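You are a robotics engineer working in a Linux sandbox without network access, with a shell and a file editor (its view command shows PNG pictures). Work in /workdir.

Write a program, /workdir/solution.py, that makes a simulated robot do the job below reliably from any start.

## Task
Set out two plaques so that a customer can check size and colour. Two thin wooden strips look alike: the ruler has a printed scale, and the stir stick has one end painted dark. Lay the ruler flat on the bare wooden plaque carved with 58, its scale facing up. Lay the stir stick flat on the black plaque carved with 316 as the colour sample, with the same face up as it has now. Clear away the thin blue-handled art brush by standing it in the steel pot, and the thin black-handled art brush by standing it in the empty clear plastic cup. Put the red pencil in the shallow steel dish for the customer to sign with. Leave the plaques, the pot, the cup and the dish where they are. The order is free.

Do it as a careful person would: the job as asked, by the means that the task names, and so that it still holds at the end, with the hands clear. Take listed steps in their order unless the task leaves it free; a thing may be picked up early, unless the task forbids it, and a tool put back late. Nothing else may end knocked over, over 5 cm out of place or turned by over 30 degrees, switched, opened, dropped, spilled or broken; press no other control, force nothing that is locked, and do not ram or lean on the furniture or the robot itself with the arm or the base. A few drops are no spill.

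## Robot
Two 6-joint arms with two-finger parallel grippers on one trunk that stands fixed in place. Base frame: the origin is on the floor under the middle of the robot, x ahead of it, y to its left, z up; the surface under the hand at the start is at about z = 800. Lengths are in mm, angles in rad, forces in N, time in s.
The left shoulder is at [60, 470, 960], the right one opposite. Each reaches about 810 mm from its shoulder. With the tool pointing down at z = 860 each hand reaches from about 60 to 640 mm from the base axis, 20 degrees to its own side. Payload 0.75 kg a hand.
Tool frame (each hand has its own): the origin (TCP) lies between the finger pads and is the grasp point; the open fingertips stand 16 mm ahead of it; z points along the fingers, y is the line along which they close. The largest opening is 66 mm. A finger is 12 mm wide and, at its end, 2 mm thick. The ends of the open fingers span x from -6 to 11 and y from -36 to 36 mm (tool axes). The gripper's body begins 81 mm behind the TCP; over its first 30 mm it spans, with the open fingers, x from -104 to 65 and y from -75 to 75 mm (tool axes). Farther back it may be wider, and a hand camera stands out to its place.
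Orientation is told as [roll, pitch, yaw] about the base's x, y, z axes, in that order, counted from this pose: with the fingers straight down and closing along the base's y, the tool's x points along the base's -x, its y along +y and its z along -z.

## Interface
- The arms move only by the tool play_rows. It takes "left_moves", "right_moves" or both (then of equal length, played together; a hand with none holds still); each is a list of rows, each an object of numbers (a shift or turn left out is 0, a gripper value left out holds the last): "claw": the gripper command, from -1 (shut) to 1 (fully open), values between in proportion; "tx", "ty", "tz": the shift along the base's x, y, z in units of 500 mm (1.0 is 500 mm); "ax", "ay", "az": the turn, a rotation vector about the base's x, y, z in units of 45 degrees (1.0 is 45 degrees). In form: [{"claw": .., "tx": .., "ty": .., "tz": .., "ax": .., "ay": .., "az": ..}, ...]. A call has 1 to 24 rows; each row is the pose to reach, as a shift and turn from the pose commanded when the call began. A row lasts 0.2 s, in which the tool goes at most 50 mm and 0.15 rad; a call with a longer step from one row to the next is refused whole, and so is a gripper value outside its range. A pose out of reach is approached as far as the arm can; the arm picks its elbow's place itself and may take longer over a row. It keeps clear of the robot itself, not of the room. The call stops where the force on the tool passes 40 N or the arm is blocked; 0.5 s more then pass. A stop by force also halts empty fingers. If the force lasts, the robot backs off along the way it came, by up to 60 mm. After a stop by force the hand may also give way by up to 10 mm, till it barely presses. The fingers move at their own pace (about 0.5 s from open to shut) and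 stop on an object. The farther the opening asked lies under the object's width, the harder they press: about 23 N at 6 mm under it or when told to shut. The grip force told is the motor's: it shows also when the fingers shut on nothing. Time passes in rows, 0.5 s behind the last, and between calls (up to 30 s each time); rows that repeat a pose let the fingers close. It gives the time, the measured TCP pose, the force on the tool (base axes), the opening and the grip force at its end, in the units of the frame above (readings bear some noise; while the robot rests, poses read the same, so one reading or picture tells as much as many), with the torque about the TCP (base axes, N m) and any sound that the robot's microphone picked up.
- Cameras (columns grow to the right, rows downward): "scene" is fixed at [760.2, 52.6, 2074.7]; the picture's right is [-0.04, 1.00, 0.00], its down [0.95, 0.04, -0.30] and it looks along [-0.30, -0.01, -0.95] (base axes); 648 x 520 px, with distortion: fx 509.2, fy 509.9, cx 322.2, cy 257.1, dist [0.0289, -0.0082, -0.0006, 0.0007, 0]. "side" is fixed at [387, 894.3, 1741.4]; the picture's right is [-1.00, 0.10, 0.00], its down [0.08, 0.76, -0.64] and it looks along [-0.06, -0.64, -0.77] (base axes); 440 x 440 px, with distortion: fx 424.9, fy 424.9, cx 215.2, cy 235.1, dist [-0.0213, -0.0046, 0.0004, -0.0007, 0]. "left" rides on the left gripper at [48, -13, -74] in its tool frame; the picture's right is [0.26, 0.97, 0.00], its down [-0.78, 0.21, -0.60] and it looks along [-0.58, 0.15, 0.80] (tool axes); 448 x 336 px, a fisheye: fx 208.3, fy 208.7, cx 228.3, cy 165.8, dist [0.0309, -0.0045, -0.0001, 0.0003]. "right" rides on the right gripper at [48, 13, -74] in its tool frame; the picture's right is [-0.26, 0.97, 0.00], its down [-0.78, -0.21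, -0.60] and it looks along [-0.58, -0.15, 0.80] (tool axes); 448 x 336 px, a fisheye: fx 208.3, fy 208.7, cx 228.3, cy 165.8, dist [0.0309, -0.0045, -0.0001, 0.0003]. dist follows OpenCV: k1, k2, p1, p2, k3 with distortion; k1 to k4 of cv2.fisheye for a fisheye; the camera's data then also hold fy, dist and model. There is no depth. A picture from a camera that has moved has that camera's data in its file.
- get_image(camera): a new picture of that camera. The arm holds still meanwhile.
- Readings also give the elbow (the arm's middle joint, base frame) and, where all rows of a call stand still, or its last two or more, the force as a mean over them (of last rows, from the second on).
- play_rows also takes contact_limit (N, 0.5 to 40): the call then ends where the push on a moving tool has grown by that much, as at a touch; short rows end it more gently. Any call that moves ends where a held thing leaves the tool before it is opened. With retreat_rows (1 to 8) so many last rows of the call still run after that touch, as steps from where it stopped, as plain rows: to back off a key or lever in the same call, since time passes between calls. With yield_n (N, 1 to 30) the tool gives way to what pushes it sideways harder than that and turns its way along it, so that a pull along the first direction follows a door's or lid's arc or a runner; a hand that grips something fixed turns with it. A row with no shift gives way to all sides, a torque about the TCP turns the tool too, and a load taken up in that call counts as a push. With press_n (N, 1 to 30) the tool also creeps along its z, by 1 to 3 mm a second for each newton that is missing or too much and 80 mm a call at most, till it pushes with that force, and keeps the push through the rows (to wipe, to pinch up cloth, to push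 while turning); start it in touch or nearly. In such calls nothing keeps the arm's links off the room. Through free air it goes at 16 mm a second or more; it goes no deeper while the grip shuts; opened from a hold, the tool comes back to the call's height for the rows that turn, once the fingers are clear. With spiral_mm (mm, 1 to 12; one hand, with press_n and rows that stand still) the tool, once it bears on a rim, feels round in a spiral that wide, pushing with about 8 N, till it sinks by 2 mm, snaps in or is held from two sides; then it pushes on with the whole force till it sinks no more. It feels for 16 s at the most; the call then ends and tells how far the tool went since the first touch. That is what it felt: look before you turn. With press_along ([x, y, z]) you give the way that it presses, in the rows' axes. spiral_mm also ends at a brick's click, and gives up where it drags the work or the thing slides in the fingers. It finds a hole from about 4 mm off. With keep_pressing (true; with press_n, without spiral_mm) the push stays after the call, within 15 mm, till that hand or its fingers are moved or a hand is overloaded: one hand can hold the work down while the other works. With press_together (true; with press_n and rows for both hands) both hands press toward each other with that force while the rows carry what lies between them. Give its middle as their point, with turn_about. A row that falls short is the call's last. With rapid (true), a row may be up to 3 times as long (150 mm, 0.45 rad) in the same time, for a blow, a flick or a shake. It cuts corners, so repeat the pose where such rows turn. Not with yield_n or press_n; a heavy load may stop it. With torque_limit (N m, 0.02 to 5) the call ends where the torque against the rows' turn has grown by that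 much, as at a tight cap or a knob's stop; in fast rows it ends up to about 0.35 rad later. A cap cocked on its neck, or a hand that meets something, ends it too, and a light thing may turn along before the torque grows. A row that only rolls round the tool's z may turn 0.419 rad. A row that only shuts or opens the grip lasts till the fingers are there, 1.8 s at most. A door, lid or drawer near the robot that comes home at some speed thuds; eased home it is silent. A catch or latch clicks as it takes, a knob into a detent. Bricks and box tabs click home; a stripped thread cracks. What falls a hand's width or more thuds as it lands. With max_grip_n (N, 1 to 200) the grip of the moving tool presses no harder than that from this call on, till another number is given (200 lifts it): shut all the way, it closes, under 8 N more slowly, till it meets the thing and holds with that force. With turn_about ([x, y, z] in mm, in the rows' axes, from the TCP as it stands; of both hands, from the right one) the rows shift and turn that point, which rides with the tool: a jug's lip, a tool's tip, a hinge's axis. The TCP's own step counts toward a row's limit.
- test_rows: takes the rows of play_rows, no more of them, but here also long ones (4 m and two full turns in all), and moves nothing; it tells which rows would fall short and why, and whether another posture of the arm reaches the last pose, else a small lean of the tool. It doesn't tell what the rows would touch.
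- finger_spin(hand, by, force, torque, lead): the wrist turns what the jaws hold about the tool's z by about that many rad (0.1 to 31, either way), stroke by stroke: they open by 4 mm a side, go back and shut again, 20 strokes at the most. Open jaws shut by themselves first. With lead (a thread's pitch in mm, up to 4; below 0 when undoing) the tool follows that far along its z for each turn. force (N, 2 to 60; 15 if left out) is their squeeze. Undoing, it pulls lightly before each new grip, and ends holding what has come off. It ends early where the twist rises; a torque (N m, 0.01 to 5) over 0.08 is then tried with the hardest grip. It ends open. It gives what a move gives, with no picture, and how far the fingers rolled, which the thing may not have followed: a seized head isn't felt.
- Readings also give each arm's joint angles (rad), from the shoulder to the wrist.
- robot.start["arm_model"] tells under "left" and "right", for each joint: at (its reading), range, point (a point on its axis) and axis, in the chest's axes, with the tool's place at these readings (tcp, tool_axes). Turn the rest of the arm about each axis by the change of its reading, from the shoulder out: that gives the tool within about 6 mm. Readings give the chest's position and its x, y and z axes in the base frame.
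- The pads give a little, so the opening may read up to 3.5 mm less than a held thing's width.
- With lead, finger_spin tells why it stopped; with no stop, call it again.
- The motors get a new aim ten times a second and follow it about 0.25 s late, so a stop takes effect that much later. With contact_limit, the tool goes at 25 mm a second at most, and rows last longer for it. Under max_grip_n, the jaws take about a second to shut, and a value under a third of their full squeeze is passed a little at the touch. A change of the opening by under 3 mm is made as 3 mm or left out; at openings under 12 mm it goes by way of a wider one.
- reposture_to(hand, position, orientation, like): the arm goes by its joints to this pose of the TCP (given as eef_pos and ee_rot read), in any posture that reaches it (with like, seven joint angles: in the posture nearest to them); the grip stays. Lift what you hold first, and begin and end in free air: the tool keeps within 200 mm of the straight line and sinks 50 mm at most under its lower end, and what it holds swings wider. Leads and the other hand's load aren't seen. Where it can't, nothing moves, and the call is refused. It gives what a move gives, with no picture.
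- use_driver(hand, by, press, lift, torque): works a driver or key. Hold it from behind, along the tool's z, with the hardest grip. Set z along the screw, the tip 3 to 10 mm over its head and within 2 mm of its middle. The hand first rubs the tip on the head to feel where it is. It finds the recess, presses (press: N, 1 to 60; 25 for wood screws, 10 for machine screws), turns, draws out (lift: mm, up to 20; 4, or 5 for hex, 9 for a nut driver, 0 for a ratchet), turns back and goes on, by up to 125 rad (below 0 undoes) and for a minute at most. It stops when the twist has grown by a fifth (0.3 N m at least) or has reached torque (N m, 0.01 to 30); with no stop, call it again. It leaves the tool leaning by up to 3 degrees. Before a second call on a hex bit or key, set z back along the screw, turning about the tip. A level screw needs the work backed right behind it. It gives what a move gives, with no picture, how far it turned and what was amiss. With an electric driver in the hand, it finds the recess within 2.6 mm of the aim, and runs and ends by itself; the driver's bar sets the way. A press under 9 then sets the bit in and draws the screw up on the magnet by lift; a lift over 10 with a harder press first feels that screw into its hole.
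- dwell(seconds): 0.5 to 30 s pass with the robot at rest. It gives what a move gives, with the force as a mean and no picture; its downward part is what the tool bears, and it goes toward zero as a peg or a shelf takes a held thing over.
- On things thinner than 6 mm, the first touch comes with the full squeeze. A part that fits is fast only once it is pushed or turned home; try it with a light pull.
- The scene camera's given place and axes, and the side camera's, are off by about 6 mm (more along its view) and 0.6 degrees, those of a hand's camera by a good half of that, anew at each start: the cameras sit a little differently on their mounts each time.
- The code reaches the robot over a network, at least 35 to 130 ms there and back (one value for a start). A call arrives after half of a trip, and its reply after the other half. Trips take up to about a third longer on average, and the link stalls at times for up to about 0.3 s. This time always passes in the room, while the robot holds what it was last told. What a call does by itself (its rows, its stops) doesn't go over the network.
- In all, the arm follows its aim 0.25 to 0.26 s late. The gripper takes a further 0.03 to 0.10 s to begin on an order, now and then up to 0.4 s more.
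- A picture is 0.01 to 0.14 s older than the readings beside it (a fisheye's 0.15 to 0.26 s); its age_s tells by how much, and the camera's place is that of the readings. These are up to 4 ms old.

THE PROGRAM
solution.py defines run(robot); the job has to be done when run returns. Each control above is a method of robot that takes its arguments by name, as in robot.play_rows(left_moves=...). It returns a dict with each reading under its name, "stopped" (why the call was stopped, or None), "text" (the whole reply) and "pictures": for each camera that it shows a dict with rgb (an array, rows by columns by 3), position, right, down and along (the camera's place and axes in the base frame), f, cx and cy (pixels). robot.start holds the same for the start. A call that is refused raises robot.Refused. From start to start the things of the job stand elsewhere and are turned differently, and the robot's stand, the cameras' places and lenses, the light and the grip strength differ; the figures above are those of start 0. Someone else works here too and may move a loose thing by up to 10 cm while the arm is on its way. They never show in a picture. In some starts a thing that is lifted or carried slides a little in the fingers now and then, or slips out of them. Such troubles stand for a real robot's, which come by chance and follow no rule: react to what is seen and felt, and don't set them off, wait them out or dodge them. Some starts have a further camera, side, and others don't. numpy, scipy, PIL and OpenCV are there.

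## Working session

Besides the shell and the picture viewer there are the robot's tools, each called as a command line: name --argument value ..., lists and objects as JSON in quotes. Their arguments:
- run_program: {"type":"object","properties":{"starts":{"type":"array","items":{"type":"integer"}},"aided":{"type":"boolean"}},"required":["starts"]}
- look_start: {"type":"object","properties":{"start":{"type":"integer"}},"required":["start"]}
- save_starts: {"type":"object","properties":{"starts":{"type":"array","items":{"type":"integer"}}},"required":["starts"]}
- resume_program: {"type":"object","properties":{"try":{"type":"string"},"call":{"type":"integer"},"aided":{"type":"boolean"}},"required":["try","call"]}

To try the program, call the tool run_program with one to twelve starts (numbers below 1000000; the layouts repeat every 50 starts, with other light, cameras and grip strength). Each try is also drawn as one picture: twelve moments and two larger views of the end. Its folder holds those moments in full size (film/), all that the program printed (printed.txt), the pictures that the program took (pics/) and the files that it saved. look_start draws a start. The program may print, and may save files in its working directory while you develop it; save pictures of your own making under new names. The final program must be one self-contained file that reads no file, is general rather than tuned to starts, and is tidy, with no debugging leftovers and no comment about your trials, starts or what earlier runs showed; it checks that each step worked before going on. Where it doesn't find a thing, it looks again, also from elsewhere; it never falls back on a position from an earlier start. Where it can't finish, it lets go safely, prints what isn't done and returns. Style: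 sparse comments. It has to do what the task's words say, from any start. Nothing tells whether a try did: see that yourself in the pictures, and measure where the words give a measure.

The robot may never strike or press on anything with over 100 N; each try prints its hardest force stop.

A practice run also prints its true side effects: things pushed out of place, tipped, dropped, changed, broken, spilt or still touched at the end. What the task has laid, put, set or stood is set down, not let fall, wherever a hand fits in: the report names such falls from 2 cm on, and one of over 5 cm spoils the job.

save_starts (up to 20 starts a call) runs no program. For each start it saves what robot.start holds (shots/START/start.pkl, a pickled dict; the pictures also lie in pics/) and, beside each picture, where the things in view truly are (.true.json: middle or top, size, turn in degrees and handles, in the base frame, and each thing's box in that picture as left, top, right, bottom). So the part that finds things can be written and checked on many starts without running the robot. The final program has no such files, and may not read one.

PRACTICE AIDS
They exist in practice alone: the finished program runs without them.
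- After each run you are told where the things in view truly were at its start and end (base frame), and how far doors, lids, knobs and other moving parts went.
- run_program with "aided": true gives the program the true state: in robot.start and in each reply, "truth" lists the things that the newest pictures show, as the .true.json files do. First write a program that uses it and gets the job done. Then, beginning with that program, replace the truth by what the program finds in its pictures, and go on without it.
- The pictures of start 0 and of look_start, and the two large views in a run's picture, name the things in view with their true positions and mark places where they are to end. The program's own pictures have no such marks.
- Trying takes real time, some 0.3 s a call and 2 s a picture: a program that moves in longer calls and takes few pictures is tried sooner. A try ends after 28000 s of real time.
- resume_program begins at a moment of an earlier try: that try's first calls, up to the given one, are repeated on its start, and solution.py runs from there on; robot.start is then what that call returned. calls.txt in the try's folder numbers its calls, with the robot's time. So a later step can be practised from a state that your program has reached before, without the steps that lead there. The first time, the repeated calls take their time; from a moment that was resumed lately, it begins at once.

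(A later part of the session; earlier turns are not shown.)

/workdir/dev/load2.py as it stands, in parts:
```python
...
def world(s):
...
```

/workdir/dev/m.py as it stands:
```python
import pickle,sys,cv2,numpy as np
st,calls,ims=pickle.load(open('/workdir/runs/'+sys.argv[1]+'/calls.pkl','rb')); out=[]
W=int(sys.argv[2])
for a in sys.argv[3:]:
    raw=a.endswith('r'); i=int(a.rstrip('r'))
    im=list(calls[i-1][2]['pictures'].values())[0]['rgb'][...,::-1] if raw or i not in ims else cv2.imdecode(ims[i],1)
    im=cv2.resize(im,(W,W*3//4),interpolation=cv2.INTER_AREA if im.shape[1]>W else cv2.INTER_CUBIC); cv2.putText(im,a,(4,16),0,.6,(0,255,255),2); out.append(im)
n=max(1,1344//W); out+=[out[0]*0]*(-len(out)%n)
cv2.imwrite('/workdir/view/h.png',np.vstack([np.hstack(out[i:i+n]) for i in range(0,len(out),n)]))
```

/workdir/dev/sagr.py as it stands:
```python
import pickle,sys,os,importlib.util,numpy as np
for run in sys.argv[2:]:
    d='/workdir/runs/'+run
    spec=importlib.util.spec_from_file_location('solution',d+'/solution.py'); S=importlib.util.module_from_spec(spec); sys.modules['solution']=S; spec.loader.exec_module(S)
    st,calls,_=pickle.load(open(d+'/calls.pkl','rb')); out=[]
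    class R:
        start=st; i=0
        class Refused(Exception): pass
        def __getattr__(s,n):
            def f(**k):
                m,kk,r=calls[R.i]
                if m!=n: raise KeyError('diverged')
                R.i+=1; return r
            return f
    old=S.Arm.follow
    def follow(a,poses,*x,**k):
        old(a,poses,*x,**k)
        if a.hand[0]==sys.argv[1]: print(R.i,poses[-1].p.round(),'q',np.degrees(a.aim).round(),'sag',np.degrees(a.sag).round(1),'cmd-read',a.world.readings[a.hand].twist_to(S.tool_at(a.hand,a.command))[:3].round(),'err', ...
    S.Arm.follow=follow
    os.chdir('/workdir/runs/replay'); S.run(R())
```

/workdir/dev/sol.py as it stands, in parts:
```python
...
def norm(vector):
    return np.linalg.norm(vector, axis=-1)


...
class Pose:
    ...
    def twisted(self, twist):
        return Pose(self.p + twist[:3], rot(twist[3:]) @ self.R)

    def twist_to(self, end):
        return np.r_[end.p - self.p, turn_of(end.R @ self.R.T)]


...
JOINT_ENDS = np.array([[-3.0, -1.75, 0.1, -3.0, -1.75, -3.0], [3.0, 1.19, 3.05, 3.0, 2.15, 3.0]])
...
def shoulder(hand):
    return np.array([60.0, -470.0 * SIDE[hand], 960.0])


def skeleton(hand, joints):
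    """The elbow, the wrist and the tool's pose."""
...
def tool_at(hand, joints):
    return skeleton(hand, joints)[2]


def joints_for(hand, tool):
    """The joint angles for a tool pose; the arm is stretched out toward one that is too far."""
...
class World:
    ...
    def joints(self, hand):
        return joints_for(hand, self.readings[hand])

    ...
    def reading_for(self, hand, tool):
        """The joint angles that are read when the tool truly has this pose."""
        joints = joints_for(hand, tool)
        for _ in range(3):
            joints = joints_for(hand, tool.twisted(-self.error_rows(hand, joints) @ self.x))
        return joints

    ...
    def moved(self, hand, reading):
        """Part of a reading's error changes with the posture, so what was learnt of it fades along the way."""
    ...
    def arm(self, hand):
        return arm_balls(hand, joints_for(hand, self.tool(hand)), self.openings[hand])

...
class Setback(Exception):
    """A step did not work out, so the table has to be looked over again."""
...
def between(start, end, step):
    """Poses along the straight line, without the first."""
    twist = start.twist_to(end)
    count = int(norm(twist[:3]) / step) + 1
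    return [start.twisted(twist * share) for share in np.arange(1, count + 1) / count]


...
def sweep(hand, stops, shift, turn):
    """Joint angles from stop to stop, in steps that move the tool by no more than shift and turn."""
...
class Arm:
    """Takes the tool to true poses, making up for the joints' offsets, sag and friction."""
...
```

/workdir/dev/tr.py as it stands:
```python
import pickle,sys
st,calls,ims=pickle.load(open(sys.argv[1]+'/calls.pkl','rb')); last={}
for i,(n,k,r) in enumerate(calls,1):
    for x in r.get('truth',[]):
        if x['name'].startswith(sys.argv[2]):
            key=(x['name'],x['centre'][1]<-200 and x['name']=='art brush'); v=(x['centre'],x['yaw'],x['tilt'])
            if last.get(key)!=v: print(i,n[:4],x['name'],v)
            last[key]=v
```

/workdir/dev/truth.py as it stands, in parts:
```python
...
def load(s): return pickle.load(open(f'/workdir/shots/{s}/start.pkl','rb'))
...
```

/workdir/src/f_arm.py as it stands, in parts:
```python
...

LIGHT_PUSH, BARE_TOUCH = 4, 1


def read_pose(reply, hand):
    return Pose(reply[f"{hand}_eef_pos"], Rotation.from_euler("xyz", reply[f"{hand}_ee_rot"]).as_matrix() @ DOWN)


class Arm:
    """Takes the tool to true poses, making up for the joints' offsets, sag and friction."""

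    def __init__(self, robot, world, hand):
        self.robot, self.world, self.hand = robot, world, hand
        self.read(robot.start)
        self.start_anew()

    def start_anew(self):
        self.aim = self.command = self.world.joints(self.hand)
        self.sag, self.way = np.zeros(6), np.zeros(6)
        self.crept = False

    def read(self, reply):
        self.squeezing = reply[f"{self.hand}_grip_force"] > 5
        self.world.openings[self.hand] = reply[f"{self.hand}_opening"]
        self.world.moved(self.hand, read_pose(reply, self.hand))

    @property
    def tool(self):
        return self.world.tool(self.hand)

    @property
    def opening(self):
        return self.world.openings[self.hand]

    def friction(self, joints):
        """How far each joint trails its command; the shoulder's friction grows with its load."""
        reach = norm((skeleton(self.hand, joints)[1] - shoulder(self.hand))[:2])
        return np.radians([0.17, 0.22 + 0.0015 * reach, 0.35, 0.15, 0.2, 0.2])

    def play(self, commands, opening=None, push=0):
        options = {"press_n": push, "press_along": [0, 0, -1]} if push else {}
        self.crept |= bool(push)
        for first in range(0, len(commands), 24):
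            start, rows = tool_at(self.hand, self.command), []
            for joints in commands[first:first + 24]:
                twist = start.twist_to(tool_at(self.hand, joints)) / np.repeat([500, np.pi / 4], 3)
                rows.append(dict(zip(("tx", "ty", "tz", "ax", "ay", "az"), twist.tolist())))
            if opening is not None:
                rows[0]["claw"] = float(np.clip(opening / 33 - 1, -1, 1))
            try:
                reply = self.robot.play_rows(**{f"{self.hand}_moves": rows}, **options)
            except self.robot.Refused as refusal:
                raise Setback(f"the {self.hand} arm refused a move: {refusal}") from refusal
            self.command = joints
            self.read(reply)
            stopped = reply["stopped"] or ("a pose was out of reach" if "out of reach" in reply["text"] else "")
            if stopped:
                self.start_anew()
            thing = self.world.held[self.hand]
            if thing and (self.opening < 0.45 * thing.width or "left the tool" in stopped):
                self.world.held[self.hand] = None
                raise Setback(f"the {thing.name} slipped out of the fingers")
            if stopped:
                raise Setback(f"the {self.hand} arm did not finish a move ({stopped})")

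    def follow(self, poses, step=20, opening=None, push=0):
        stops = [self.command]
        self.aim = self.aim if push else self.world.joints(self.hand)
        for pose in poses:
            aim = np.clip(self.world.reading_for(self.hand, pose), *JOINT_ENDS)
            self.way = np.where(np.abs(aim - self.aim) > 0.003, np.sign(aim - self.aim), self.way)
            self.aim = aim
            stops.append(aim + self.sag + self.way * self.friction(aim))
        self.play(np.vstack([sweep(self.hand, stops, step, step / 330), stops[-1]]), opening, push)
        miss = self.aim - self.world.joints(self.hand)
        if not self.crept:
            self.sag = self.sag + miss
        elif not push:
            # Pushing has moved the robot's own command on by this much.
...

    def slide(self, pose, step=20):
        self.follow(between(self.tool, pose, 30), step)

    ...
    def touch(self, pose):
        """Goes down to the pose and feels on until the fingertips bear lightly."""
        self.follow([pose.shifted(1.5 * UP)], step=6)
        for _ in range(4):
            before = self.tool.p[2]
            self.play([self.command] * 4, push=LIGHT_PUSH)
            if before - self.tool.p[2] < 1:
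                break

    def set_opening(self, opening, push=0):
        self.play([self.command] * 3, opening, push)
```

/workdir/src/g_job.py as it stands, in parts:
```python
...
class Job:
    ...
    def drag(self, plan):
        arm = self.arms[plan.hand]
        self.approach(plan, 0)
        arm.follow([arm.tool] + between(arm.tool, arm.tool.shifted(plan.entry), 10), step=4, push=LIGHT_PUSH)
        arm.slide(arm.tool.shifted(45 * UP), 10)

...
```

```bash
cd /workdir/dev; export OMP_NUM_THREADS=1; (python sagr.py r 012_start33 012_start36 012_start39 | grep "1100\.\]" > /tmp/a.txt &  python sagr.py l 012_start33 012_start36 014_start53| grep "1100\.\]" > /tmp/b.txt; wait); cat /tmp/a.txt /tmp/b.txt
```

```text
2 [ 105. -225. 1100.] q [ 80. -20. 103.   0.  97.  -0.] sag [ 0.6 -0.3  0.8 -0.8 -0.7  0.5] cmd-read [-1. -2. -2.] err [-0.  1.  2.]
25 [ 105. -225. 1100.] q [ 81. -19. 102.  -1.  96.   5.] sag [ 0.7 -0.4  0.3 -1.2 -0.4  0.6] cmd-read [-1. -4.  1.] err [-0. -1.  4.]
98 [ 105. -225. 1100.] q [ 81. -19. 102.  -1.  95.   5.] sag [ 0.8 -0.3 -1.2 -0.9  1.1  0.8] cmd-read [-2. -4.  8.] err [ 4. -1.  0.]
125 [ 105. -225. 1100.] q [ 81. -19. 102.  -1.  95.   5.] sag [ 0.4  0.  -1.8 -0.8  1.6  0.4] cmd-read [ 0. -3. 10.] err [-3. -1.  3.]
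2 [ 105. -225. 1100.] q [ 80. -20. 103.   0.  97.  -0.] sag [ 0.6  0.2  0.3 -0.8 -0.8  0.5] cmd-read [-0.  1. -2.] err [-1. -2.  2.]
30 [ 105. -225. 1100.] q [ 81. -21. 103.  -0.  97.  -1.] sag [ 0.4 -0.2 -0.5 -1.   0.3  0.5] cmd-read [-0. -3.  4.] err [-5. -1. 10.]
129 [ 105. -225. 1100.] q [ 81. -21. 103.  -1.  97.  -0.] sag [ 0.8  0.2 -1.9 -0.9  1.5  1. ] cmd-read [-2. -3. 10.] err [ 3. -3.  1.]
154 [ 105. -225. 1100.] q [ 81. -21. 104.  -0.  97.  -0.] sag [ 0.9 -0.  -2.1 -0.9  1.7  0.9] cmd-read [-1. -2. 11.] err [-4. -2.  5.]
2 [ 105. -225. 1100.] q [ 80. -20. 103.   0.  97.  -0.] sag [ 0.6 -0.2  0.1 -0.6  0.1  0.5] cmd-read [-2. -4.  1.] err [ 0.  1. -0.]
21 [ 105. -225. 1100.] q [ 80. -20. 103.  -3.  97.  -0.] sag [ 1.5 -1.2  1.9 -1.4 -1.8  1. ] cmd-read [-4. -4. -4.] err [ 2. -1.  7.]
95 [ 105. -225. 1100.] q [ 80. -19. 102.  -3.  98.  -1.] sag [ 1.7 -0.8  0.5 -1.2 -0.6  1.5] cmd-read [-5. -3.  2.] err [ 1. -1.  4.]
119 [ 105. -225. 1100.] q [ 80. -20. 103.  -4.  97.  -1.] sag [ 1.5 -1.2  0.6 -1.6 -0.5  1.3] cmd-read [-3. -4.  3.] err [ 1. -2. -1.]
135 [ 105. -225. 1100.] q [ 80. -20. 103.  -4.  97.  -1.] sag [ 2.5 -0.9  4.1 -2.4 -3.3  2.5] cmd-read [ -4.  -4. -16.] err [ 3.  2. 14.]
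156 [ 105. -225. 1100.] q [ 80. -20. 103.  -4.  97.  -1.] sag [ 2.7 -0.5  3.2 -2.4 -2.8  2.7] cmd-read [ -4.  -2. -13.] err [ 3.  1. 16.]
1 [ 105.  225. 1100.] q [ 80. -20. 103.  -0.  97.  -0.] sag [ 0.8 -0.3  1.3 -1.2 -1.3  0.6] cmd-read [-0.  1. -5.] err [-1.  0.  6.]
47 [ 105.  225. 1100.] q [ 79. -22. 104.   1.  96.  -1.] sag [ 1.2 -0.3  0.8 -1.6 -0.8  0.6] cmd-read [-1.  3. -2.] err [-5. -3. 14.]
71 [ 105.  225. 1100.] q [ 79. -22. 105.   1.  96.  -1.] sag [ 1.   0.2  0.2 -1.3 -0.7  0.8] cmd-read [-1. -1.  3.] err [ 3. -0. -1.]
1 [ 105.  225. 1100.] q [ 80. -20. 103.  -0.  97.  -0.] sag [ 1.3 -0.4  1.2 -1.2 -1.4  1. ] cmd-read [-3.  1. -4.] err [2. 1. 5.]
58 [ 105.  225. 1100.] q [ 81. -21. 104.   1.  98.   3.] sag [ 0.7  0.4 -0.7 -1.1  0.1  0.6] cmd-read [-1.  1.  3.] err [-6.  3. 10.]
83 [ 105.  225. 1100.] q [ 80. -20. 103.   1.  98.   4.] sag [ 1.   0.3 -1.8 -1.1  1.3  0.5] cmd-read [-2.  2.  9.] err [-1.  6.  1.]
101 [ 105.  225. 1100.] q [ 81. -20. 103.   0.  98.   4.] sag [ 1.   0.4 -2.7 -1.   1.9  1. ] cmd-read [-1.  2. 13.] err [2. 6. 4.]
1 [ 105.  225. 1100.] q [ 80. -20. 103.  -0.  97.  -0.] sag [ 0.5 -0.3  1.  -1.  -1.1  0.3] cmd-read [ 0.  2. -3.] err [-1.  0.  4.]
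50 [ 105.  225. 1100.] q [ 81. -21. 104.   1.  99.   4.] sag [ 1.4 -1.   2.5 -1.7 -2.4  0.7] cmd-read [-2.  4. -8.] err [-3. -3. 18.]
78 [ 105.  225. 1100.] q [ 81. -21. 104.   1.  98.   4.] sag [ 2.5 -1.2  3.6 -2.5 -3.4  2. ] cmd-read [-3.  2. -9.] err [  4. -12.   3.]
111 [ 105.  225. 1100.] q [ 80. -21. 104.   1.  98.   4.] sag [ 2.9 -1.7  4.7 -2.9 -4.5  1.9] cmd-read [ -3.   4. -17.] err [ 2.  2. 20.]
```

```bash
cd /workdir/dev; export OMP_NUM_THREADS=1; cat > moves.py <<'E'
"""Collects every follow() of logged runs: state before, rows, outcome."""
import pickle,sys,os,importlib.util,numpy as np,io,contextlib
for run in sys.argv[1:]:
    d='/workdir/runs/'+run
    spec=importlib.util.spec_from_file_location('solution',d+'/solution.py'); S=importlib.util.module_from_spec(spec); sys.modules['solution']=S; spec.loader.exec_module(S)
    st,calls,_=pickle.load(open(d+'/calls.pkl','rb')); out=[]
    class R:
        start=st; i=0
        class Refused(Exception): pass
        def __getattr__(s,n):
            def f(**k):
                m,kk,r=calls[R.i]
                if m!=n: raise KeyError('diverged')
                R.i+=1; return r
            return f
    old=S.Arm.follow
    def follow(a,poses,*x,**k):
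        m=dict(run=run,hand=a.hand,q0=a.world.joints(a.hand),way0=a.way.copy(),c0=a.command.copy(),first=R.i+1,held=bool(a.world.held[a.hand]),after_press='press_n' in calls[max(R.i-1,0)][1])
        old(a,poses,*x,**k)
        m.update(q1=a.world.joints(a.hand),way1=a.way.copy(),aim=a.aim.copy(),call=R.i,c1=S.tool_at(a.hand,m['c0']).p)
        p=S.tool_at(a.hand,m['c0']); 
        for n,kk,r in calls[m['first']-1:R.i]:
            row=kk[a.hand+'_moves'][-1]; p=p.twisted(np.array([row[z] for z in ("tx","ty","tz","ax","ay","az")])*np.repeat([500,np.pi/4],3))
        m['twist']=S.tool_at(a.hand,m['c0']).twist_to(p); out.append(m)
    S.Arm.follow=follow
    os.chdir('/workdir/runs/replay')
    with contextlib.redirect_stdout(io.StringIO()): S.run(R())
    pickle.dump(out,open(d+'/moves.pkl','wb'))
E
cd ../runs; A=$(ls -d 011_start2* 012_start3*); B=$(ls -d 014_*); cd ../dev; (python moves.py $A & python moves.py $B; wait) 2>&1 | tail -5
cat > mv2.py <<'E'
import pickle,glob
from sol import *
np.set_printoptions(linewidth=200,precision=1,suppress=True)
M=[m for f in sorted(glob.glob('/workdir/runs/*/moves.pkl')) for m in pickle.load(open(f,'rb'))]
def fr(h,q):
    reach = norm((skeleton(h, q)[1] - shoulder(h))[:2]); return np.radians([0.17, 0.22 + 0.0015 * reach, 0.35, 0.15, 0.2, 0.2])
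for name,sel in (('old',lambda m:m['run']<'014'),('new',lambda m:m['run']>'014')):
    E0,E1=[],[]
    for m in M:
        if sel(m) and norm(m['twist'][:3])>120 and not m['after_press']:
            h=m['hand']; E0.append(tool_at(h,m['aim']).twist_to(tool_at(h,m['q1'])))
            c=joints_for(h,tool_at(h,m['q0']+m['way0']*fr(h,m['q0'])).twisted(m['twist']))
            E1.append(tool_at(h,c-m['way1']*fr(h,c)).twist_to(tool_at(h,m['q1'])))
    for n,E in (('as run',E0),('anchored',E1)):
        E=np.array(E)*np.repeat([1,57.3],3); print(name,n,len(E),'mean',E.mean(0),'sd',E.std(0),'min',E.min(0),'max',E.max(0))
E
python mv2.py
```

```text
old as run 397 mean [-0.4 -0.1  0.8 -0.   0.4 -0.2] sd [13.5  3.1  6.6  2.   2.8  4.5] min [-14.2 -10.8 -43.4 -30.3  -2.7 -88.8] max [258.7  21.7  15.4   3.4  51.5   3.1]
old anchored 397 mean [ 1.4 -0.   1.9  0.1  0.8 -0.3] sd [13.4  3.4  9.4  2.   2.8  4.4] min [ -6.5  -8.1 -44.6 -30.4  -2.1 -87.6] max [262.4  22.9  24.2   3.4  51.5   1.4]
new as run 234 mean [-0.8  0.2  1.3  0.2  0.4  0. ] sd [6.  4.8 8.7 1.4 1.5 1.4] min [-17.  -24.5 -43.6  -3.4  -6.9  -5.2] max [27.7 17.5 23.8  4.8  7.1  9.8]
new anchored 234 mean [ 0.6 -0.1  1.8  0.2  0.8 -0. ] sd [2.7 2.8 9.1 1.2 1.1 0.6] min [ -6.9  -6.5 -16.9  -2.7  -1.8  -1.8] max [ 6.6  9.9 23.2  3.3  3.7  1.7]
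```

```bash
cd /workdir/dev; export OMP_NUM_THREADS=1; cat > mv3.py <<'E'
import pickle,glob
from sol import *
np.set_printoptions(linewidth=200,precision=2,suppress=True)
M=[m for f in sorted(glob.glob('/workdir/runs/*/moves.pkl')) for m in pickle.load(open(f,'rb'))]
for m in M:
    e=tool_at(m['hand'],m['aim']).twist_to(tool_at(m['hand'],m['q1']))
    if norm(e[:3])>30: print('OUT',m['run'],m['call'],e,m['aim'],m['q1'])
def lead(h,q,way,p):
    e,w,t=skeleton(h,q); s=shoulder(h); reach=norm((w-s)[:2])/400; fore=np.sin(q[1]+q[2])
    f=np.array([p[0],p[1]+p[2]*reach,p[3]+p[9]*fore,p[4],p[5],p[6]])
    g=np.array([0,p[7]*reach+p[10],p[8]*fore+p[11],0,0,0])
    return np.radians(way*f+g)
S=[m for m in M if norm(m['twist'][:3])>30 and norm(tool_at(m['hand'],m['aim']).p-tool_at(m['hand'],m['q1']).p)<60 and not m['after_press'] and m['call']>2 and m['way0'].any()]
def res(p,S=S):
    E=[]
    for m in S:
        h=m['hand']; E.append(tool_at(h,m['q0']+lead(h,m['q0'],m['way0'],p)).twisted(m['twist']).twist_to(tool_at(h,m['q1']+lead(h,m['q1'],m['way1'],p))))
    return np.array(E)*np.repeat([1,57.3*2],3)
p0=np.array([.17,.22,.6,.35,.15,.2,.2,0,0,0,0,0])
L=[m for m in S if norm(m['twist'][:3])>120]; K=[m for m in S if norm(m['twist'][:3])<=120]
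def show(p):
    for n,X in (('long',L),('short',K)):
        E=res(p,X); print(n,len(E),'mean',E.mean(0),'sd',E.std(0),'min',E.min(0)[:3],'max',E.max(0)[:3])
show(p0)
for free in ([7],[0,1,2,3,4,5,6,7],[0,1,2,3,4,5,6,7,8],list(range(12))):
    def full(x): p=p0.copy(); p[free]=x; return p
    r=optimize.least_squares(lambda x:res(full(x),S[::2]).ravel(),p0[free],loss='soft_l1',f_scale=4); print(full(r.x)); show(full(r.x))
E
python mv3.py
```

```text
OUT 011_start26 135 [258.66  21.73 -43.42  -0.53   0.9   -1.55] [ 1.38 -0.38  1.82 -0.01  1.69  0.04] [0.44 0.55 1.04 0.71 2.19 1.01]
OUT 011_start26 137 [253.39  13.74 -43.1   -0.49   0.85  -1.46] [ 1.38 -0.38  1.82 -0.01  1.69  0.04] [0.45 0.52 1.07 0.65 2.19 0.88]
OUT 014_start51 110 [ 22.26  -5.52 -43.63   0.08   0.03   0.12] [0.84 0.78 0.76 1.08 0.76 1.9 ] [0.85 0.85 0.73 0.92 0.68 2.08]
OUT 014_start53 94 [ 23.88   1.03 -19.73  -0.02  -0.01   0.08] [0.77 0.81 0.73 1.12 0.89 1.98] [0.76 0.83 0.77 1.17 0.79 1.91]
OUT 014_start59 92 [ -2.36 -24.54 -18.4    0.03   0.02  -0.05] [ 1.02  0.73  0.75 -0.86  0.87 -2.15] [ 1.03  0.84  0.58 -0.78  0.91 -2.26]
long 565 mean [ 0.75 -0.14  1.83  0.37  1.35 -0.11] sd [2.74 3.16 9.66 2.56 2.39 1.18] min [ -6.94  -7.96 -18.4 ] max [ 6.55  9.82 24.17]
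short 634 mean [-0.25  0.06 -0.37  0.05  0.14 -0.  ] sd [1.62 1.66 2.73 0.74 0.73 0.48] min [ -7.12  -5.55 -10.69] max [ 5.29  5.77 10.55]
[ 0.17  0.22  0.6   0.35  0.15  0.2   0.2  -1.3   0.    0.    0.    0.  ]
long 565 mean [ 0.17 -0.05  1.82 -0.05  0.05 -0.04] sd [1.9  1.67 2.1  0.81 0.83 0.55] min [-5.87 -5.06 -5.66] max [5.24 6.58 9.44]
short 634 mean [ 0.19 -0.01 -0.35  0.06  0.12 -0.  ] sd [1.35 1.32 2.91 0.58 0.65 0.47] min [ -4.97  -4.4  -13.25] max [ 5.13  4.05 10.29]
[ 0.16  0.37  0.65  0.36  0.13  0.15  0.16 -1.39  0.    0.    0.    0.  ]
long 565 mean [-0.14 -0.    0.08 -0.01  0.15 -0.03] sd [1.82 1.7  1.65 0.61 0.54 0.49] min [-6.16 -5.42 -8.37] max [4.51 6.28 6.3 ]
short 634 mean [ 0.24  0.01  0.17  0.01 -0.01  0.  ] sd [1.26 1.28 2.07 0.48 0.49 0.46] min [ -5.05  -4.75 -10.59] max [ 4.99  4.08 11.21]
[ 0.13  0.19  0.79  0.37  0.1   0.17  0.17 -1.28 -0.4   0.    0.    0.  ]
long 565 mean [-0.15 -0.03  0.3  -0.06 -0.13 -0.03] sd [1.42 1.44 1.63 0.63 0.54 0.5 ] min [-5.02 -5.34 -8.51] max [5.32 6.19 5.87]
short 634 mean [0.27 0.01 0.04 0.02 0.02 0.01] sd [1.24 1.24 2.09 0.48 0.49 0.45] min [ -4.68  -4.06 -10.87] max [ 4.86  3.98 11.6 ]
[ 0.13  0.26  0.73  0.46  0.1   0.18  0.17 -1.43 -0.18 -0.09  0.22 -0.22]
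long 565 mean [-0.18 -0.03  0.2  -0.06 -0.08 -0.03] sd [1.42 1.43 1.62 0.58 0.51 0.51] min [-4.98 -5.2  -8.53] max [5.36 6.4  5.82]
short 634 mean [0.27 0.01 0.07 0.02 0.01 0.01] sd [1.24 1.24 2.09 0.48 0.48 0.45] min [ -4.66  -3.96 -10.77] max [ 4.87  3.99 11.43]
```

```bash
cd /workdir/dev; export OMP_NUM_THREADS=1; python - <<'E'
p='/workdir/src/f_arm.py'; s=open(p).read()
a=s.index("class Arm:"); b=s.index("    def slide(")
s=s[:a]+'''class Arm:
    """Takes the tool to true poses, making up for the joints' offsets, sag and friction."""

    def __init__(self, robot, world, hand):
        self.robot, self.world, self.hand = robot, world, hand
        self.way = np.zeros(6)
        self.read(robot.start)

    def read(self, reply):
        self.squeezing = reply[f"{self.hand}_grip_force"] > 5
        self.world.openings[self.hand] = reply[f"{self.hand}_opening"]
        self.world.moved(self.hand, read_pose(reply, self.hand))

    @property
    def tool(self):
        return self.world.tool(self.hand)

    @property
    def opening(self):
        return self.world.openings[self.hand]

    def command_for(self, joints):
        """Each joint trails its command the way it last went, and the shoulder gives under the arm's weight."""
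        load = norm((skeleton(self.hand, joints)[1] - shoulder(self.hand))[:2]) / 400
        friction = np.array([0.16, 0.35 + 0.65 * load, 0.36, 0.13, 0.16, 0.16])
        return joints + np.radians(self.way * friction - [0, 1.4 * load, 0, 0, 0, 0])

    def play(self, commands, opening=None, push=0):
        """Plays joint angles as rows; the first stands for the pose commanded so far."""
        options = {"press_n": push, "press_along": [0, 0, -1]} if push else {}
        tools = tool_at(self.hand, np.array(commands))
        for first in range(0, len(commands) - 1, 24):
            twists = [tools[first].twist_to(tool) / ROW_UNITS for tool in tools[first + 1:first + 25]]
            rows = [dict(zip(("tx", "ty", "tz", "ax", "ay", "az"), twist.tolist())) for twist in twists]
            if opening is not None:
                rows[0]["claw"] = float(np.clip(opening / 33 - 1, -1, 1))
            try:
                reply = self.robot.play_rows(**{f"{self.hand}_moves": rows}, **options)
            except self.robot.Refused as refusal:
                raise Setback(f"the {self.hand} arm refused a move: {refusal}") from refusal
            self.read(reply)
            stopped = reply["stopped"] or ("a pose was out of reach" if "out of reach" in reply["text"] else "")
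            thing = self.world.held[self.hand]
            if thing and (self.opening < 0.45 * thing.width or "left the tool" in stopped):
                self.world.held[self.hand] = None
                raise Setback(f"the {thing.name} slipped out of the fingers")
            if stopped:
                raise Setback(f"the {self.hand} arm did not finish a move ({stopped})")

    def follow(self, poses, step=20, opening=None, push=0):
        joints = self.world.joints(self.hand)
        stops = [self.command_for(joints)]
        for pose in poses:
            aim = np.clip(self.world.reading_for(self.hand, pose), *JOINT_ENDS)
            self.way = np.where(np.abs(aim - joints) > 0.003, np.sign(aim - joints), self.way)
            stops.append(self.command_for(aim))
            joints = aim
        self.play([stops[0], *sweep(self.hand, stops, step, step / 330), stops[-1]], opening, push)

    def stay(self, rows, opening=None, push=0):
        self.play([self.world.joints(self.hand)] * (rows + 1), opening, push)

'''+s[b:]
s=s.replace("self.play([self.command] * 4, push=LIGHT_PUSH)","self.stay(4, push=LIGHT_PUSH)")
s=s.replace("self.play([self.command] * 3, opening, push)","self.stay(3, opening, push)")
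s=s.replace("LIGHT_PUSH, BARE_TOUCH = 4, 1\n","LIGHT_PUSH, BARE_TOUCH = 4, 1\nROW_UNITS = np.repeat([500, np.pi / 4], 3)\n")
open(p,'w').write(s)
p='/workdir/src/g_job.py'; s=open(p).read()
s=s.replace("arm.follow([arm.tool] + between(","arm.follow(between(")
open(p,'w').write(s)
E
cd ../runs; grep -B6 -A14 "SETBACK" 014_start50/log.txt | cut -c1-220 | head -34; echo; python ../dev/tr.py 014_start50 ruler | tail
```

```text
[17] look right all:116/116 ruler:56/56 e:5/5 barepla:4/4 blackbr:34/34 nearedg:11/11 sideedg:11/11  dr [-0.7 -0.4 -0.6][0.  0.1 0.1] grip [-1.  -0.1  0.6][0.1 0.  0.1] est-true [-6.2 -5.4 -0.6] tilt -0/1 yaw 82/-99.0
[17] DELIVER ruler>bare plaque right cost 3 spot 0 pitch -0 flip 1 goal [ 0.  10.  27.3]
[18]  move r  [ 651. -355.  879.] err [-1.8 -1.4 -9.6] [ 0.1 -0.1  0.3] F [-24.7, -5.2, -1.8] o 31.9 t 30.8
[19] look right all:95/101 ruler:49/55 e:2/2 barepla:35/35 sideedg:11/11  dr [-0.6  2.8 -0.2][ 0.3 -0.   0. ] grip [-6.2 -0.1  4.3][-0.1  0.4  0.2] est-true [ -6.4 -10.2  -2.6] tilt 1/14 yaw 87/-94.0
[20] look scene all:299/312 stirsti:35/35 e:4/4 barepla:29/29 blackpl:38/38 bluebru:30/30 e:9/9 blackbr:19/19 e:3/3 pencil:20/20 e:6/6 pot:15/17 cup:24/33 dish:24/26 nearedg:41/41 sideedg:26/26 
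[21] TEXT stopped in row 2 (right hand): the held thing left the tool; the commanded pose is now the measured one
[21] SETBACK the ruler slipped out of the fingers
[22]  move r  [ 651. -350.  922.] err [ 0.9  0.8 -4.1] [-0.1  0.6  0.2] F [13.5, 2.7, -2.4] o 0.0 t 35.3
[24]  move r  [ 105. -225. 1100.] err [ 4.3 -1.   8.7] [-1.   1.8 -0.4] F [3.9, 10.1, 4.9] o 65.9 t 41.7
[25] look scene all:337/397 ruler:0/50 e:0/10 stirsti:35/35 e:4/4 barepla:44/44 blackpl:38/38 bluebru:30/30 e:9/9 blackbr:33/33 e:9/9 pencil:20/20 e:6/6 pot:15/17 cup:27/33 dish:24/26 nearedg:46/46 sideedg:26/26 
[25] FOUND {'ruler': [0.44, 677.15, -353.39, 1.41]}
[25] SEAT ruler 819.0 [0. 0. 0.]
[25] look scene all:370/392 ruler:33/45 stirsti:35/35 e:4/4 barepla:44/44 blackpl:38/38 bluebru:30/30 e:9/9 blackbr:33/33 e:9/9 pencil:20/20 e:6/6 pot:15/17 cup:27/33 dish:24/26 nearedg:46/46 sideedg:26/26 
[25] SURVEY ruler [-2. -5.] stir st [-11.  -8.] bare pl [-7. -6.] black p [-11. -11.] blue br [-10.  -8.] black b [-6. -6.] pencil [-7.  2.] pot [-9. -6.] cup [-7. -7.] dish [-13.  -9.] shares 0.87
[25] PICK stir stick>black plaque left cost 4 spot -15 pitch 0 flip 1 goal [20.  10.  26.5]
[27]  move l  [ 459.  201. 1020.] err [ -0.4   2.1 -10.9] [ 1.3 -0.6  0. ] F [-15.5, 11.0, -4.5] o 42.9 t 49.3
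[28] look left all:253/259 stirsti:65/65 e:4/4 blackpl:45/45 bluebru:52/52 e:6/6 pencil:43/43 e:6/6 dish:25/30 nearedg:23/23  dl [-9.6 -7.1 -0.9][ 3.  -1.9 -2.6]
[29]  move l  [461. 202. 916.] err [-0.1  0.3 -1.1] [0.3 0.  0.1] F [3.6, -2.7, 6.1] o 42.9 t 51.0
[30] look left all:213/216 stirsti:71/71 e:4/4 blackpl:27/27 bluebru:41/41 e:3/3 pencil:36/39 e:0/3 dish:19/19 nearedg:19/19  dl [ 0.3 -0.4  1.2][-0.1 -0.2  0.1]
[31]  move l  [461. 201. 851.] err [0.5 0.8 1.1] [-0.1 -0.1  0.2] F [-1.1, 1.7, 4.2] o 42.9 t 53.1
[32]  move l  [461. 201. 827.] err [ 1.3 -0.6  0. ] [-0.2 -0.   0.2] F [2.0, -1.0, 5.4] o 42.9 t 54.3
--
[39]  jaws 0 -> 25.9 33.0 [458.4 197.4 815.7] 
[40]  move l  [458. 197. 851.] err [-0.2  0.3 -7.2] [ 0.3  0.4 -0.1] F [-0.1, 1.5, -8.6] o 25.9 t 64.5
[41] look left all:110/122 stirsti:45/45 e:4/4 blackpl:12/12 bluebru:30/30 pencil:14/26 e:0/3 nearedg:9/9  dl [-0.1 -0.2 -0.3][ 0.1  0.  -0. ] grip [-1.7  0.1  0.6][-0.1 -3.7  0.2] est-true [-9.7 -6.1 -0.1] tilt -4/5 yaw
[41] DELIVER stir stick>black plaque left cost 3 spot -10 pitch 4 flip 1 goal [20.  10.  26.5]
[42] TEXT heard: thud
[42] TEXT stopped in row 18 (left hand): the held thing left the tool; the commanded pose is now the measured one
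[42] SETBACK the stir stick slipped out of the fingers
[44]  move l  [ 105.  225. 1100.] err [-2.6  0.8  2.1] [ 1.5  1.4 -0.2] F [4.1, -10.4, 8.5] o 65.9 t 76.4
[45] look scene all:332/392 ruler:36/45 stirsti:0/35 e:0/4 barepla:44/44 blackpl:38/38 bluebru:23/30 e:9/9 blackbr:33/33 e:9/9 pencil:20/20 e:6/6 pot:16/17 cup:27/33 dish:24/26 nearedg:46/46 sideedg:26/26 
[45] FOUND {'stir stick': [1.02, 418.19, 212.81, 4.76]}
[45] SEAT stir stick 802.9 [-3.3 -1.  -0. ]
[45] look scene all:363/386 ruler:36/45 stirsti:37/41 e:8/8 barepla:44/44 blackpl:37/37 bluebru:17/18 e:6/6 blackbr:33/33 e:9/9 pencil:20/20 e:6/6 pot:16/17 cup:27/33 dish:24/26 nearedg:46/46 sideedg:26/26 

1 play ruler ([437.0, -365.0, 801.0], -98.0, 0)
15 play ruler ([436.0, -365.0, 802.0], -98.0, 0)
16 play ruler ([436.0, -365.0, 832.0], -99.0, 1)
18 play ruler ([660.0, -345.0, 853.0], -94.0, 14)
21 play ruler ([677.0, -345.0, 821.0], -95.0, 0)
```

```bash
cd /workdir/runs; grep  "SETBACK\|PICK\|DELIVER\|TEXT\|FOUND\|SEAT" 014_start52/log.txt | cut -c1-250 | sed -n 5,40p; python ../dev/tr.py 014_start52 ruler | awk 'NR%3==1' | cut -c1-90; python ../dev/tr.py 014_start52 'bare plaque'; grep -B5 "SETBACK" 014_start54/log.txt | cut -c1-200
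```

```text
[3] PICK ruler>bare plaque right cost 0 spot 0 pitch 0 flip 1 goal [ 0.   0.  21.5]
[18] DELIVER ruler>bare plaque right cost 0 spot 0 pitch -0 flip 1 goal [ 0.   0.  21.5]
[19] TEXT stopped in row 9 (right hand): the held thing left the tool; the commanded pose is now the measured one
[19] SETBACK the ruler slipped out of the fingers
[22] FOUND {'ruler': [0.44, 597.36, -410.27, 1.68]}
[22] SEAT ruler 819.0 [0. 0. 0.]
[22] PICK ruler>bare plaque right cost 0 spot 0 pitch 0 flip 1 goal [ 0.   0.  21.5]
[32] DELIVER ruler>bare plaque right cost 0 spot 11 pitch -1 flip 1 goal [ 0.   0.  21.5]
[34] SETBACK the bare plaque is not where it was
[36] TEXT heard: thud
[36] TEXT stopped in row 11 (right hand): the held thing left the tool; the commanded pose is now the measured one
[36] SETBACK the ruler slipped out of the fingers
[39] FOUND {'bare plaque': [0.89, 607.8, -418.1, 1.62]}
[39] FOUND {'ruler': [0.92, 562.78, -185.35, 0.31]}
[39] SEAT ruler 800.0 [0. 0. 0.]
[39] PICK stir stick>black plaque left cost 7 spot -15 pitch 0 flip 1 goal [20.  10.  28.8]
[54] DELIVER stir stick>black plaque left cost 6 spot -10 pitch 3 flip 1 goal [20.  10.  28.8]
[64] PICK pencil>dish left cost 1 spot -25 pitch 10 flip 0 goal [-43.1   0.   36.6]
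[76] DELIVER pencil>dish left cost 0 spot -24 pitch 10 flip 0 goal [-43.1   0.   36.6]
[90] PICK blue brush>table left cost 12 spot -12 pitch 0 flip 0 goal [0. 0. 2.]
[107] DELIVER blue brush>table left cost 1 spot -13 pitch 0 flip 0 goal [0. 0. 2.]
[117] FOUND {'blue brush': [0.97, 352.7, 42.89, 4.71]}
[117] SEAT blue brush 800.0 [0. 0. 0.]
[117] PICK blue brush>pot right cost 2 spot 45 pitch -10 flip 1 goal [ 28.9  -7.7 108.6]
[127] DELIVER blue brush>pot right cost 1 spot 46 pitch -10 flip 1 goal [ 28.9  -7.7 108.6]
[128] TEXT right hand out of reach, approached as far as the arm can: row 11 (row 11: the arm is stretched; short by 6.0 mm and 0.0 rad)
[128] SETBACK the right arm did not finish a move (a pose was out of reach)
[130] DELIVER blue brush>pot right cost 2 spot 46 pitch -10 flip 1 goal [  0.   29.9 108.6]
[146] PICK black brush>cup right cost 1 spot 45 pitch 0 flip 1 goal [-44.6  11.9 101. ]
[158] DELIVER black brush>cup right cost 1 spot 44 pitch -0 flip 1 goal [-44.6  11.9 101. ]
[172] PICK ruler>bare plaque right cost 31 spot 75 pitch 22 flip 0 goal [ 0.   0.  24.4]
[186] DELIVER ruler>bare plaque right cost 1 spot 78 pitch 21 flip 0 goal [ 0.   0.  21.5]
[187] TEXT stopped in row 13 (right hand): the held thing left the tool; the commanded pose is now the measured one
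[187] SETBACK the ruler slipped out of the fingers
[190] FOUND {'ruler': [0.66, 587.71, -271.17, 2.78]}
[190] SEAT ruler 819.0 [-0.  0.  0.]
1 play ruler ([470.0, -370.0, 801.0], -90.0, 0)
19 play ruler ([593.0, -392.0, 821.0], -82.0, 0)
33 play ruler ([604.0, -387.0, 865.0], -85.0, 2)
184 play ruler ([568.0, -173.0, 802.0], 18.0, 0)
199 play ruler ([592.0, -252.0, 822.0], -19.0, 1)
204 play ruler ([612.0, -407.0, 865.0], -86.0, 9)
209 play ruler ([610.0, -398.0, 830.0], -85.0, 9)
212 play ruler ([612.0, -396.0, 821.0], -85.0, 0)
1 play bare plaque ([604.0, -397.0, 809.0], 95.0, 0)
30 play bare plaque ([613.0, -397.0, 809.0], 94.0, 0)
187 play bare plaque ([612.0, -397.0, 809.0], 95.0, 0)
199 play bare plaque ([612.0, -397.0, 809.0], 94.0, 0)
201 play bare plaque ([612.0, -400.0, 809.0], 95.0, 0)
[139]  press [273.3, -433.0, 816.5] [0.2, 0.3, 22.8] 28.3 191.9
[140]  press [272.9, -433.2, 816.5] [3.0, 1.4, 5.7] 27.6 193.3
[140]  touched [-0.4 -0.9  0.5]
[141] TEXT stopped in row 1 (right hand): the force on the tool passed its limit at 40 N (the readings are from after the stop); the commanded pose is now the measured one
[141]  press [271.7, -434.2, 816.3] [-3.6, 0.4, -0.5] 6.6 194.1
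[141] SETBACK the right arm did not finish a move (stopped in row 1 (right hand): the force on the tool passed its limit at 40 N (the readings are from after the stop); the commanded pose is now the m
--
[152]  press [271.8, -433.5, 816.1] [0.6, 2.2, 17.1] 27.3 213.7
[153]  press [271.7, -433.5, 816.1] [0.2, 1.7, 11.8] 27.3 215.1
[153]  touched [1.3 1.  1.2]
[154] TEXT stopped in row 1 (right hand): the force on the tool passed its limit at 40 N (the readings are from after the stop); the commanded pose is now the measured one
[154]  press [272.0, -433.4, 816.2] [-0.3, 2.0, -1.0] 16.8 215.9
[154] SETBACK the right arm did not finish a move (stopped in row 1 (right hand): the force on the tool passed its limit at 40 N (the readings are from after the stop); the commanded pose is now the m
```

```bash
cd /workdir/runs; grep -h "^\[13[3-9]\]\|^\[14[0-2]\]" 011_start26/log.txt | cut -c1-330 | grep -v "look\|SURVEY\|FOUND"; python - <<'E'
import pickle
st,calls,_=pickle.load(open('/workdir/runs/011_start26/calls.pkl','rb'))
print([l for l in calls[133][2]['text'].split('\n') if not l.startswith(('left','right_','chest','truth'))])
E
grep -B7 -A3 "SETBACK the pencil" 014_start56/log.txt 014_start30/log.txt | cut -c1-260
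```

```text
[133]  move r  [ 364. -203.  973.] err [-0.9 -0.1 -0.4] [0.  0.3 0.1] F [-17.4, -6.4, -1.6] o 29.1 t 196.5
[135]  move r  [ 105. -225. 1100.] err [259.9  21.9 -41.8] [-30.9  51.3 -88. ] F [-0.6, 0.2, -7.6] o 66.1 t 198.7
[137]  move r  [ 105. -225. 1100.] err [254.6  14.1 -41.5] [-28.7  48.4 -82.6] F [22.5, 9.4, 3.3] o 66.1 t 200.3
[137] cpu 13.059000176
['clock: 197.9', 'right hand out of reach, approached as far as the arm can: row 4 (row 4: joint 5 at its end (1 is at the shoulder); short by 9.0 mm and 0.0 rad)', "right joints allow a turn about the tool's z of: [1.92, -4.014]"]
014_start56/log.txt-[77] DELIVER pencil>dish left cost 0 spot 23 pitch -21 flip 1 goal [-41.6 -11.2  36.6]
014_start56/log.txt-[79]  move l  [455. 356. 919.] err [ 1.9 -0.9 11.1] [-0.4 -0.8  0.7] F [1.6, -0.6, 5.6] o 5.3 t 129.8
014_start56/log.txt-[80] look left all:49/53 blackpl:13/13 pencil:11/15 e:1/3 dish:25/25  dl [-1.9  0.6 -0.5][-0.1 -0.   0.2] grip [-1.1  0.1 -0.5][-0.6  0.6  0.2] est-true [-10.9  -2.4  -0.1] tilt 18/29 yaw -164/-165.0
014_start56/log.txt-[81] look scene all:296/309 barepla:39/48 blackpl:40/40 bluebru:31/31 e:9/9 blackbr:31/31 e:6/6 pot:18/18 cup:32/36 dish:23/23 nearedg:53/53 sideedg:28/28 
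014_start56/log.txt-[82]  move l  [456. 356. 919.] err [-0.7 -1.   0.3] [-0.2  0.2 -0.1] F [2.0, -0.8, 6.0] o 5.3 t 131.5
014_start56/log.txt-[83]  move l  [456. 356. 885.] err [-0.9  0.5  0.4] [ 0.1  0.1 -0.3] F [2.0, -0.3, 5.7] o 5.3 t 132.8
014_start56/log.txt-[84] look left all:38/43 blackpl:10/10 pencil:10/15 e:0/3 dish:18/18  dl [-0.2  0.1 -0.6][-0.  -0.1  0. ] grip [-1.   0.1 -0.5][-0.7  0.7  0.1] est-true [-10.6  -2.2  -0.8] tilt 19/29 yaw -165/-166.0
014_start56/log.txt:[84] SETBACK the pencil has shifted in the fingers
014_start56/log.txt-[85]  move l  [455. 357. 945.] err [ 2.   1.4 -1.8] [0.1 0.  0. ] F [0.2, -0.4, -8.7] o 5.3 t 136.0
014_start56/log.txt-[86]  move l  [ 105.  225. 1100.] err [ 0.9 -5.8  6.5] [-0.6  0.3 -0. ] F [2.4, -10.1, 4.7] o 5.3 t 140.9
014_start56/log.txt-[87] look scene all:303/319 barepla:38/48 blackpl:40/40 bluebru:31/31 e:9/9 blackbr:31/31 e:6/6 pot:18/18 cup:32/36 dish:26/28 nearedg:58/58 sideedg:28/28 
--
014_start30/log.txt-[55] PICK pencil>dish left cost 2 spot -25 pitch 20 flip 0 goal [-30.5  30.5  36.6]
014_start30/log.txt-[56]  move l  [363. -49. 918.] err [-16.6   0.8  -6.2] [ 2.1  1.2 -1.4] F [-13.8, 21.3, -1.3] o 25.8 t 83.6
014_start30/log.txt-[57] look left all:99/103 blackpl:19/19 blackbr:0/0 pencil:46/46 e:6/6 cup:11/16 nearedg:13/13 sideedg:10/10  dl [-4.4  3.4 -0.3][-0.2  0.7  0.2]
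014_start30/log.txt-[58]  move l  [363. -51. 853.] err [-1.3  0.3 -0.3] [-0.2 -0.4 -0.9] F [0.2, -0.7, 5.8] o 25.8 t 85.7
014_start30/log.txt-[59]  move l  [363. -51. 829.] err [-1.4  0.5  0.4] [-0.2 -0.2  0.5] F [-1.8, 2.0, 4.3] o 25.8 t 86.9
014_start30/log.txt-[60]  move l  [363. -51. 829.] err [-0.  -0.5  0.3] [0.3 0.1 0.1] F [-14.7, 21.9, 1.4] o 25.8 t 87.8
014_start30/log.txt-[61] look left all:15/60 blackpl:8/8 pencil:0/45 e:0/6 nearedg:7/7  dl [-0.6 -0.  -0.4][0.  0.1 0.1]
014_start30/log.txt:[61] SETBACK the pencil is not where it was
014_start30/log.txt-[62]  jaws 25.8 -> 25.8 0.1 [363.2 -51.4 829.7] 
014_start30/log.txt-[63]  move l  [363. -51. 890.] err [ 3.2 -0.9 -7.3] [0.3 0.2 0.1] F [-1.6, 2.3, -10.1] o 25.8 t 91.9
014_start30/log.txt-[64]  move l  [ 105.  225. 1100.] err [ 6.4 -2.9  7.4] [-2.6 -0.3  0.3] F [4.0, -13.7, 7.6] o 66.0 t 95.1
```

```bash
cd /workdir/dev; python tr.py ../runs/014_start30 pencil | head -4; python m.py 014_start56 672 76 80 84 84r; grep "^\[76\] look" ../runs/014_start56/log.txt
```

```text
1 play pencil ([357.0, -82.0, 804.0], -88.0, 0)
58 play pencil ([389.0, -33.0, 804.0], -87.0, 1)
59 play pencil ([409.0, -2.0, 804.0], -86.0, 0)
76 play pencil ([408.0, -2.0, 804.0], -86.0, 1)Traceback (most recent call last):
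  File "/workdir/dev/m.py", line 6, in <module>
    im=list(calls[i-1][2]['pictures'].values())[0]['rgb'][...,::-1] if raw or i not in ims else cv2.imdecode(ims[i],1)
       ~~~~~~~~~~~~~~~~~~~~~~~~~~~~~~~~~~~~~~~~^^^
IndexError: list index out of range
```

View /workdir/view/h.png

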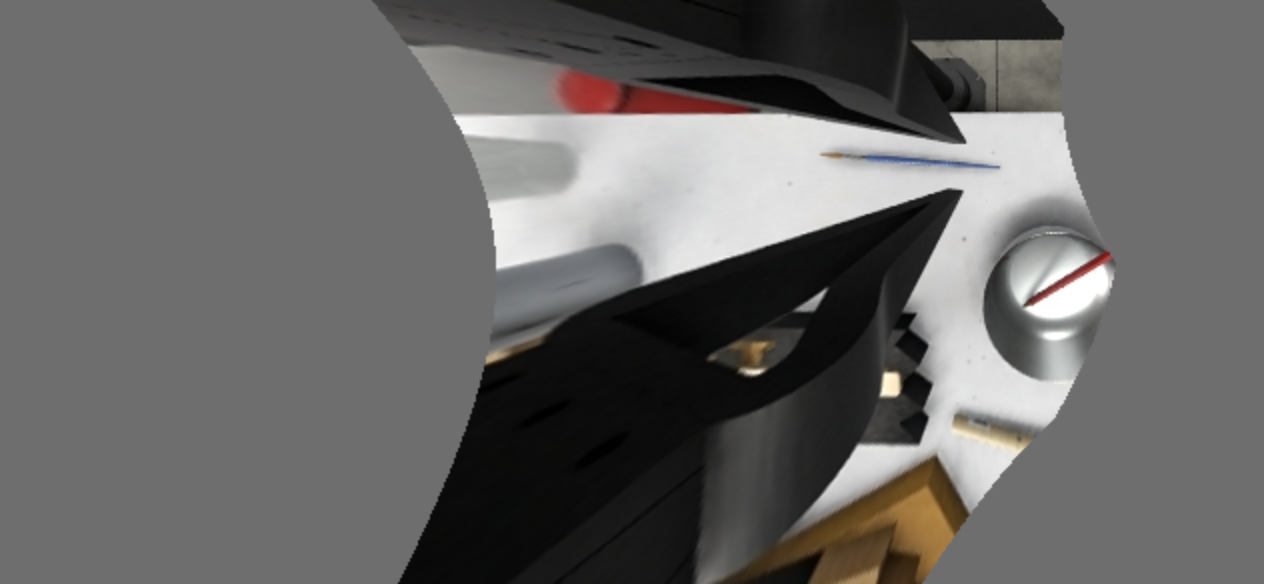

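```bash
cd /workdir/dev; python m.py 014_start56 672 77 80 84 84r; grep "^\[77\] look" ../runs/014_start56/log.txt
```

```text
[77] look left all:30/40 blackpl:2/2 bluebru:19/23 e:6/6 pencil:9/15 e:3/3  dl [-0.2 -0.1 -0.2][ 0.  -0.  -0.1] grip [-1.3  0.1 -0.5][-0.3  0.6  0.2] est-true [-13.4  -1.6   0.2] tilt 0/23 yaw 143/144.0
```

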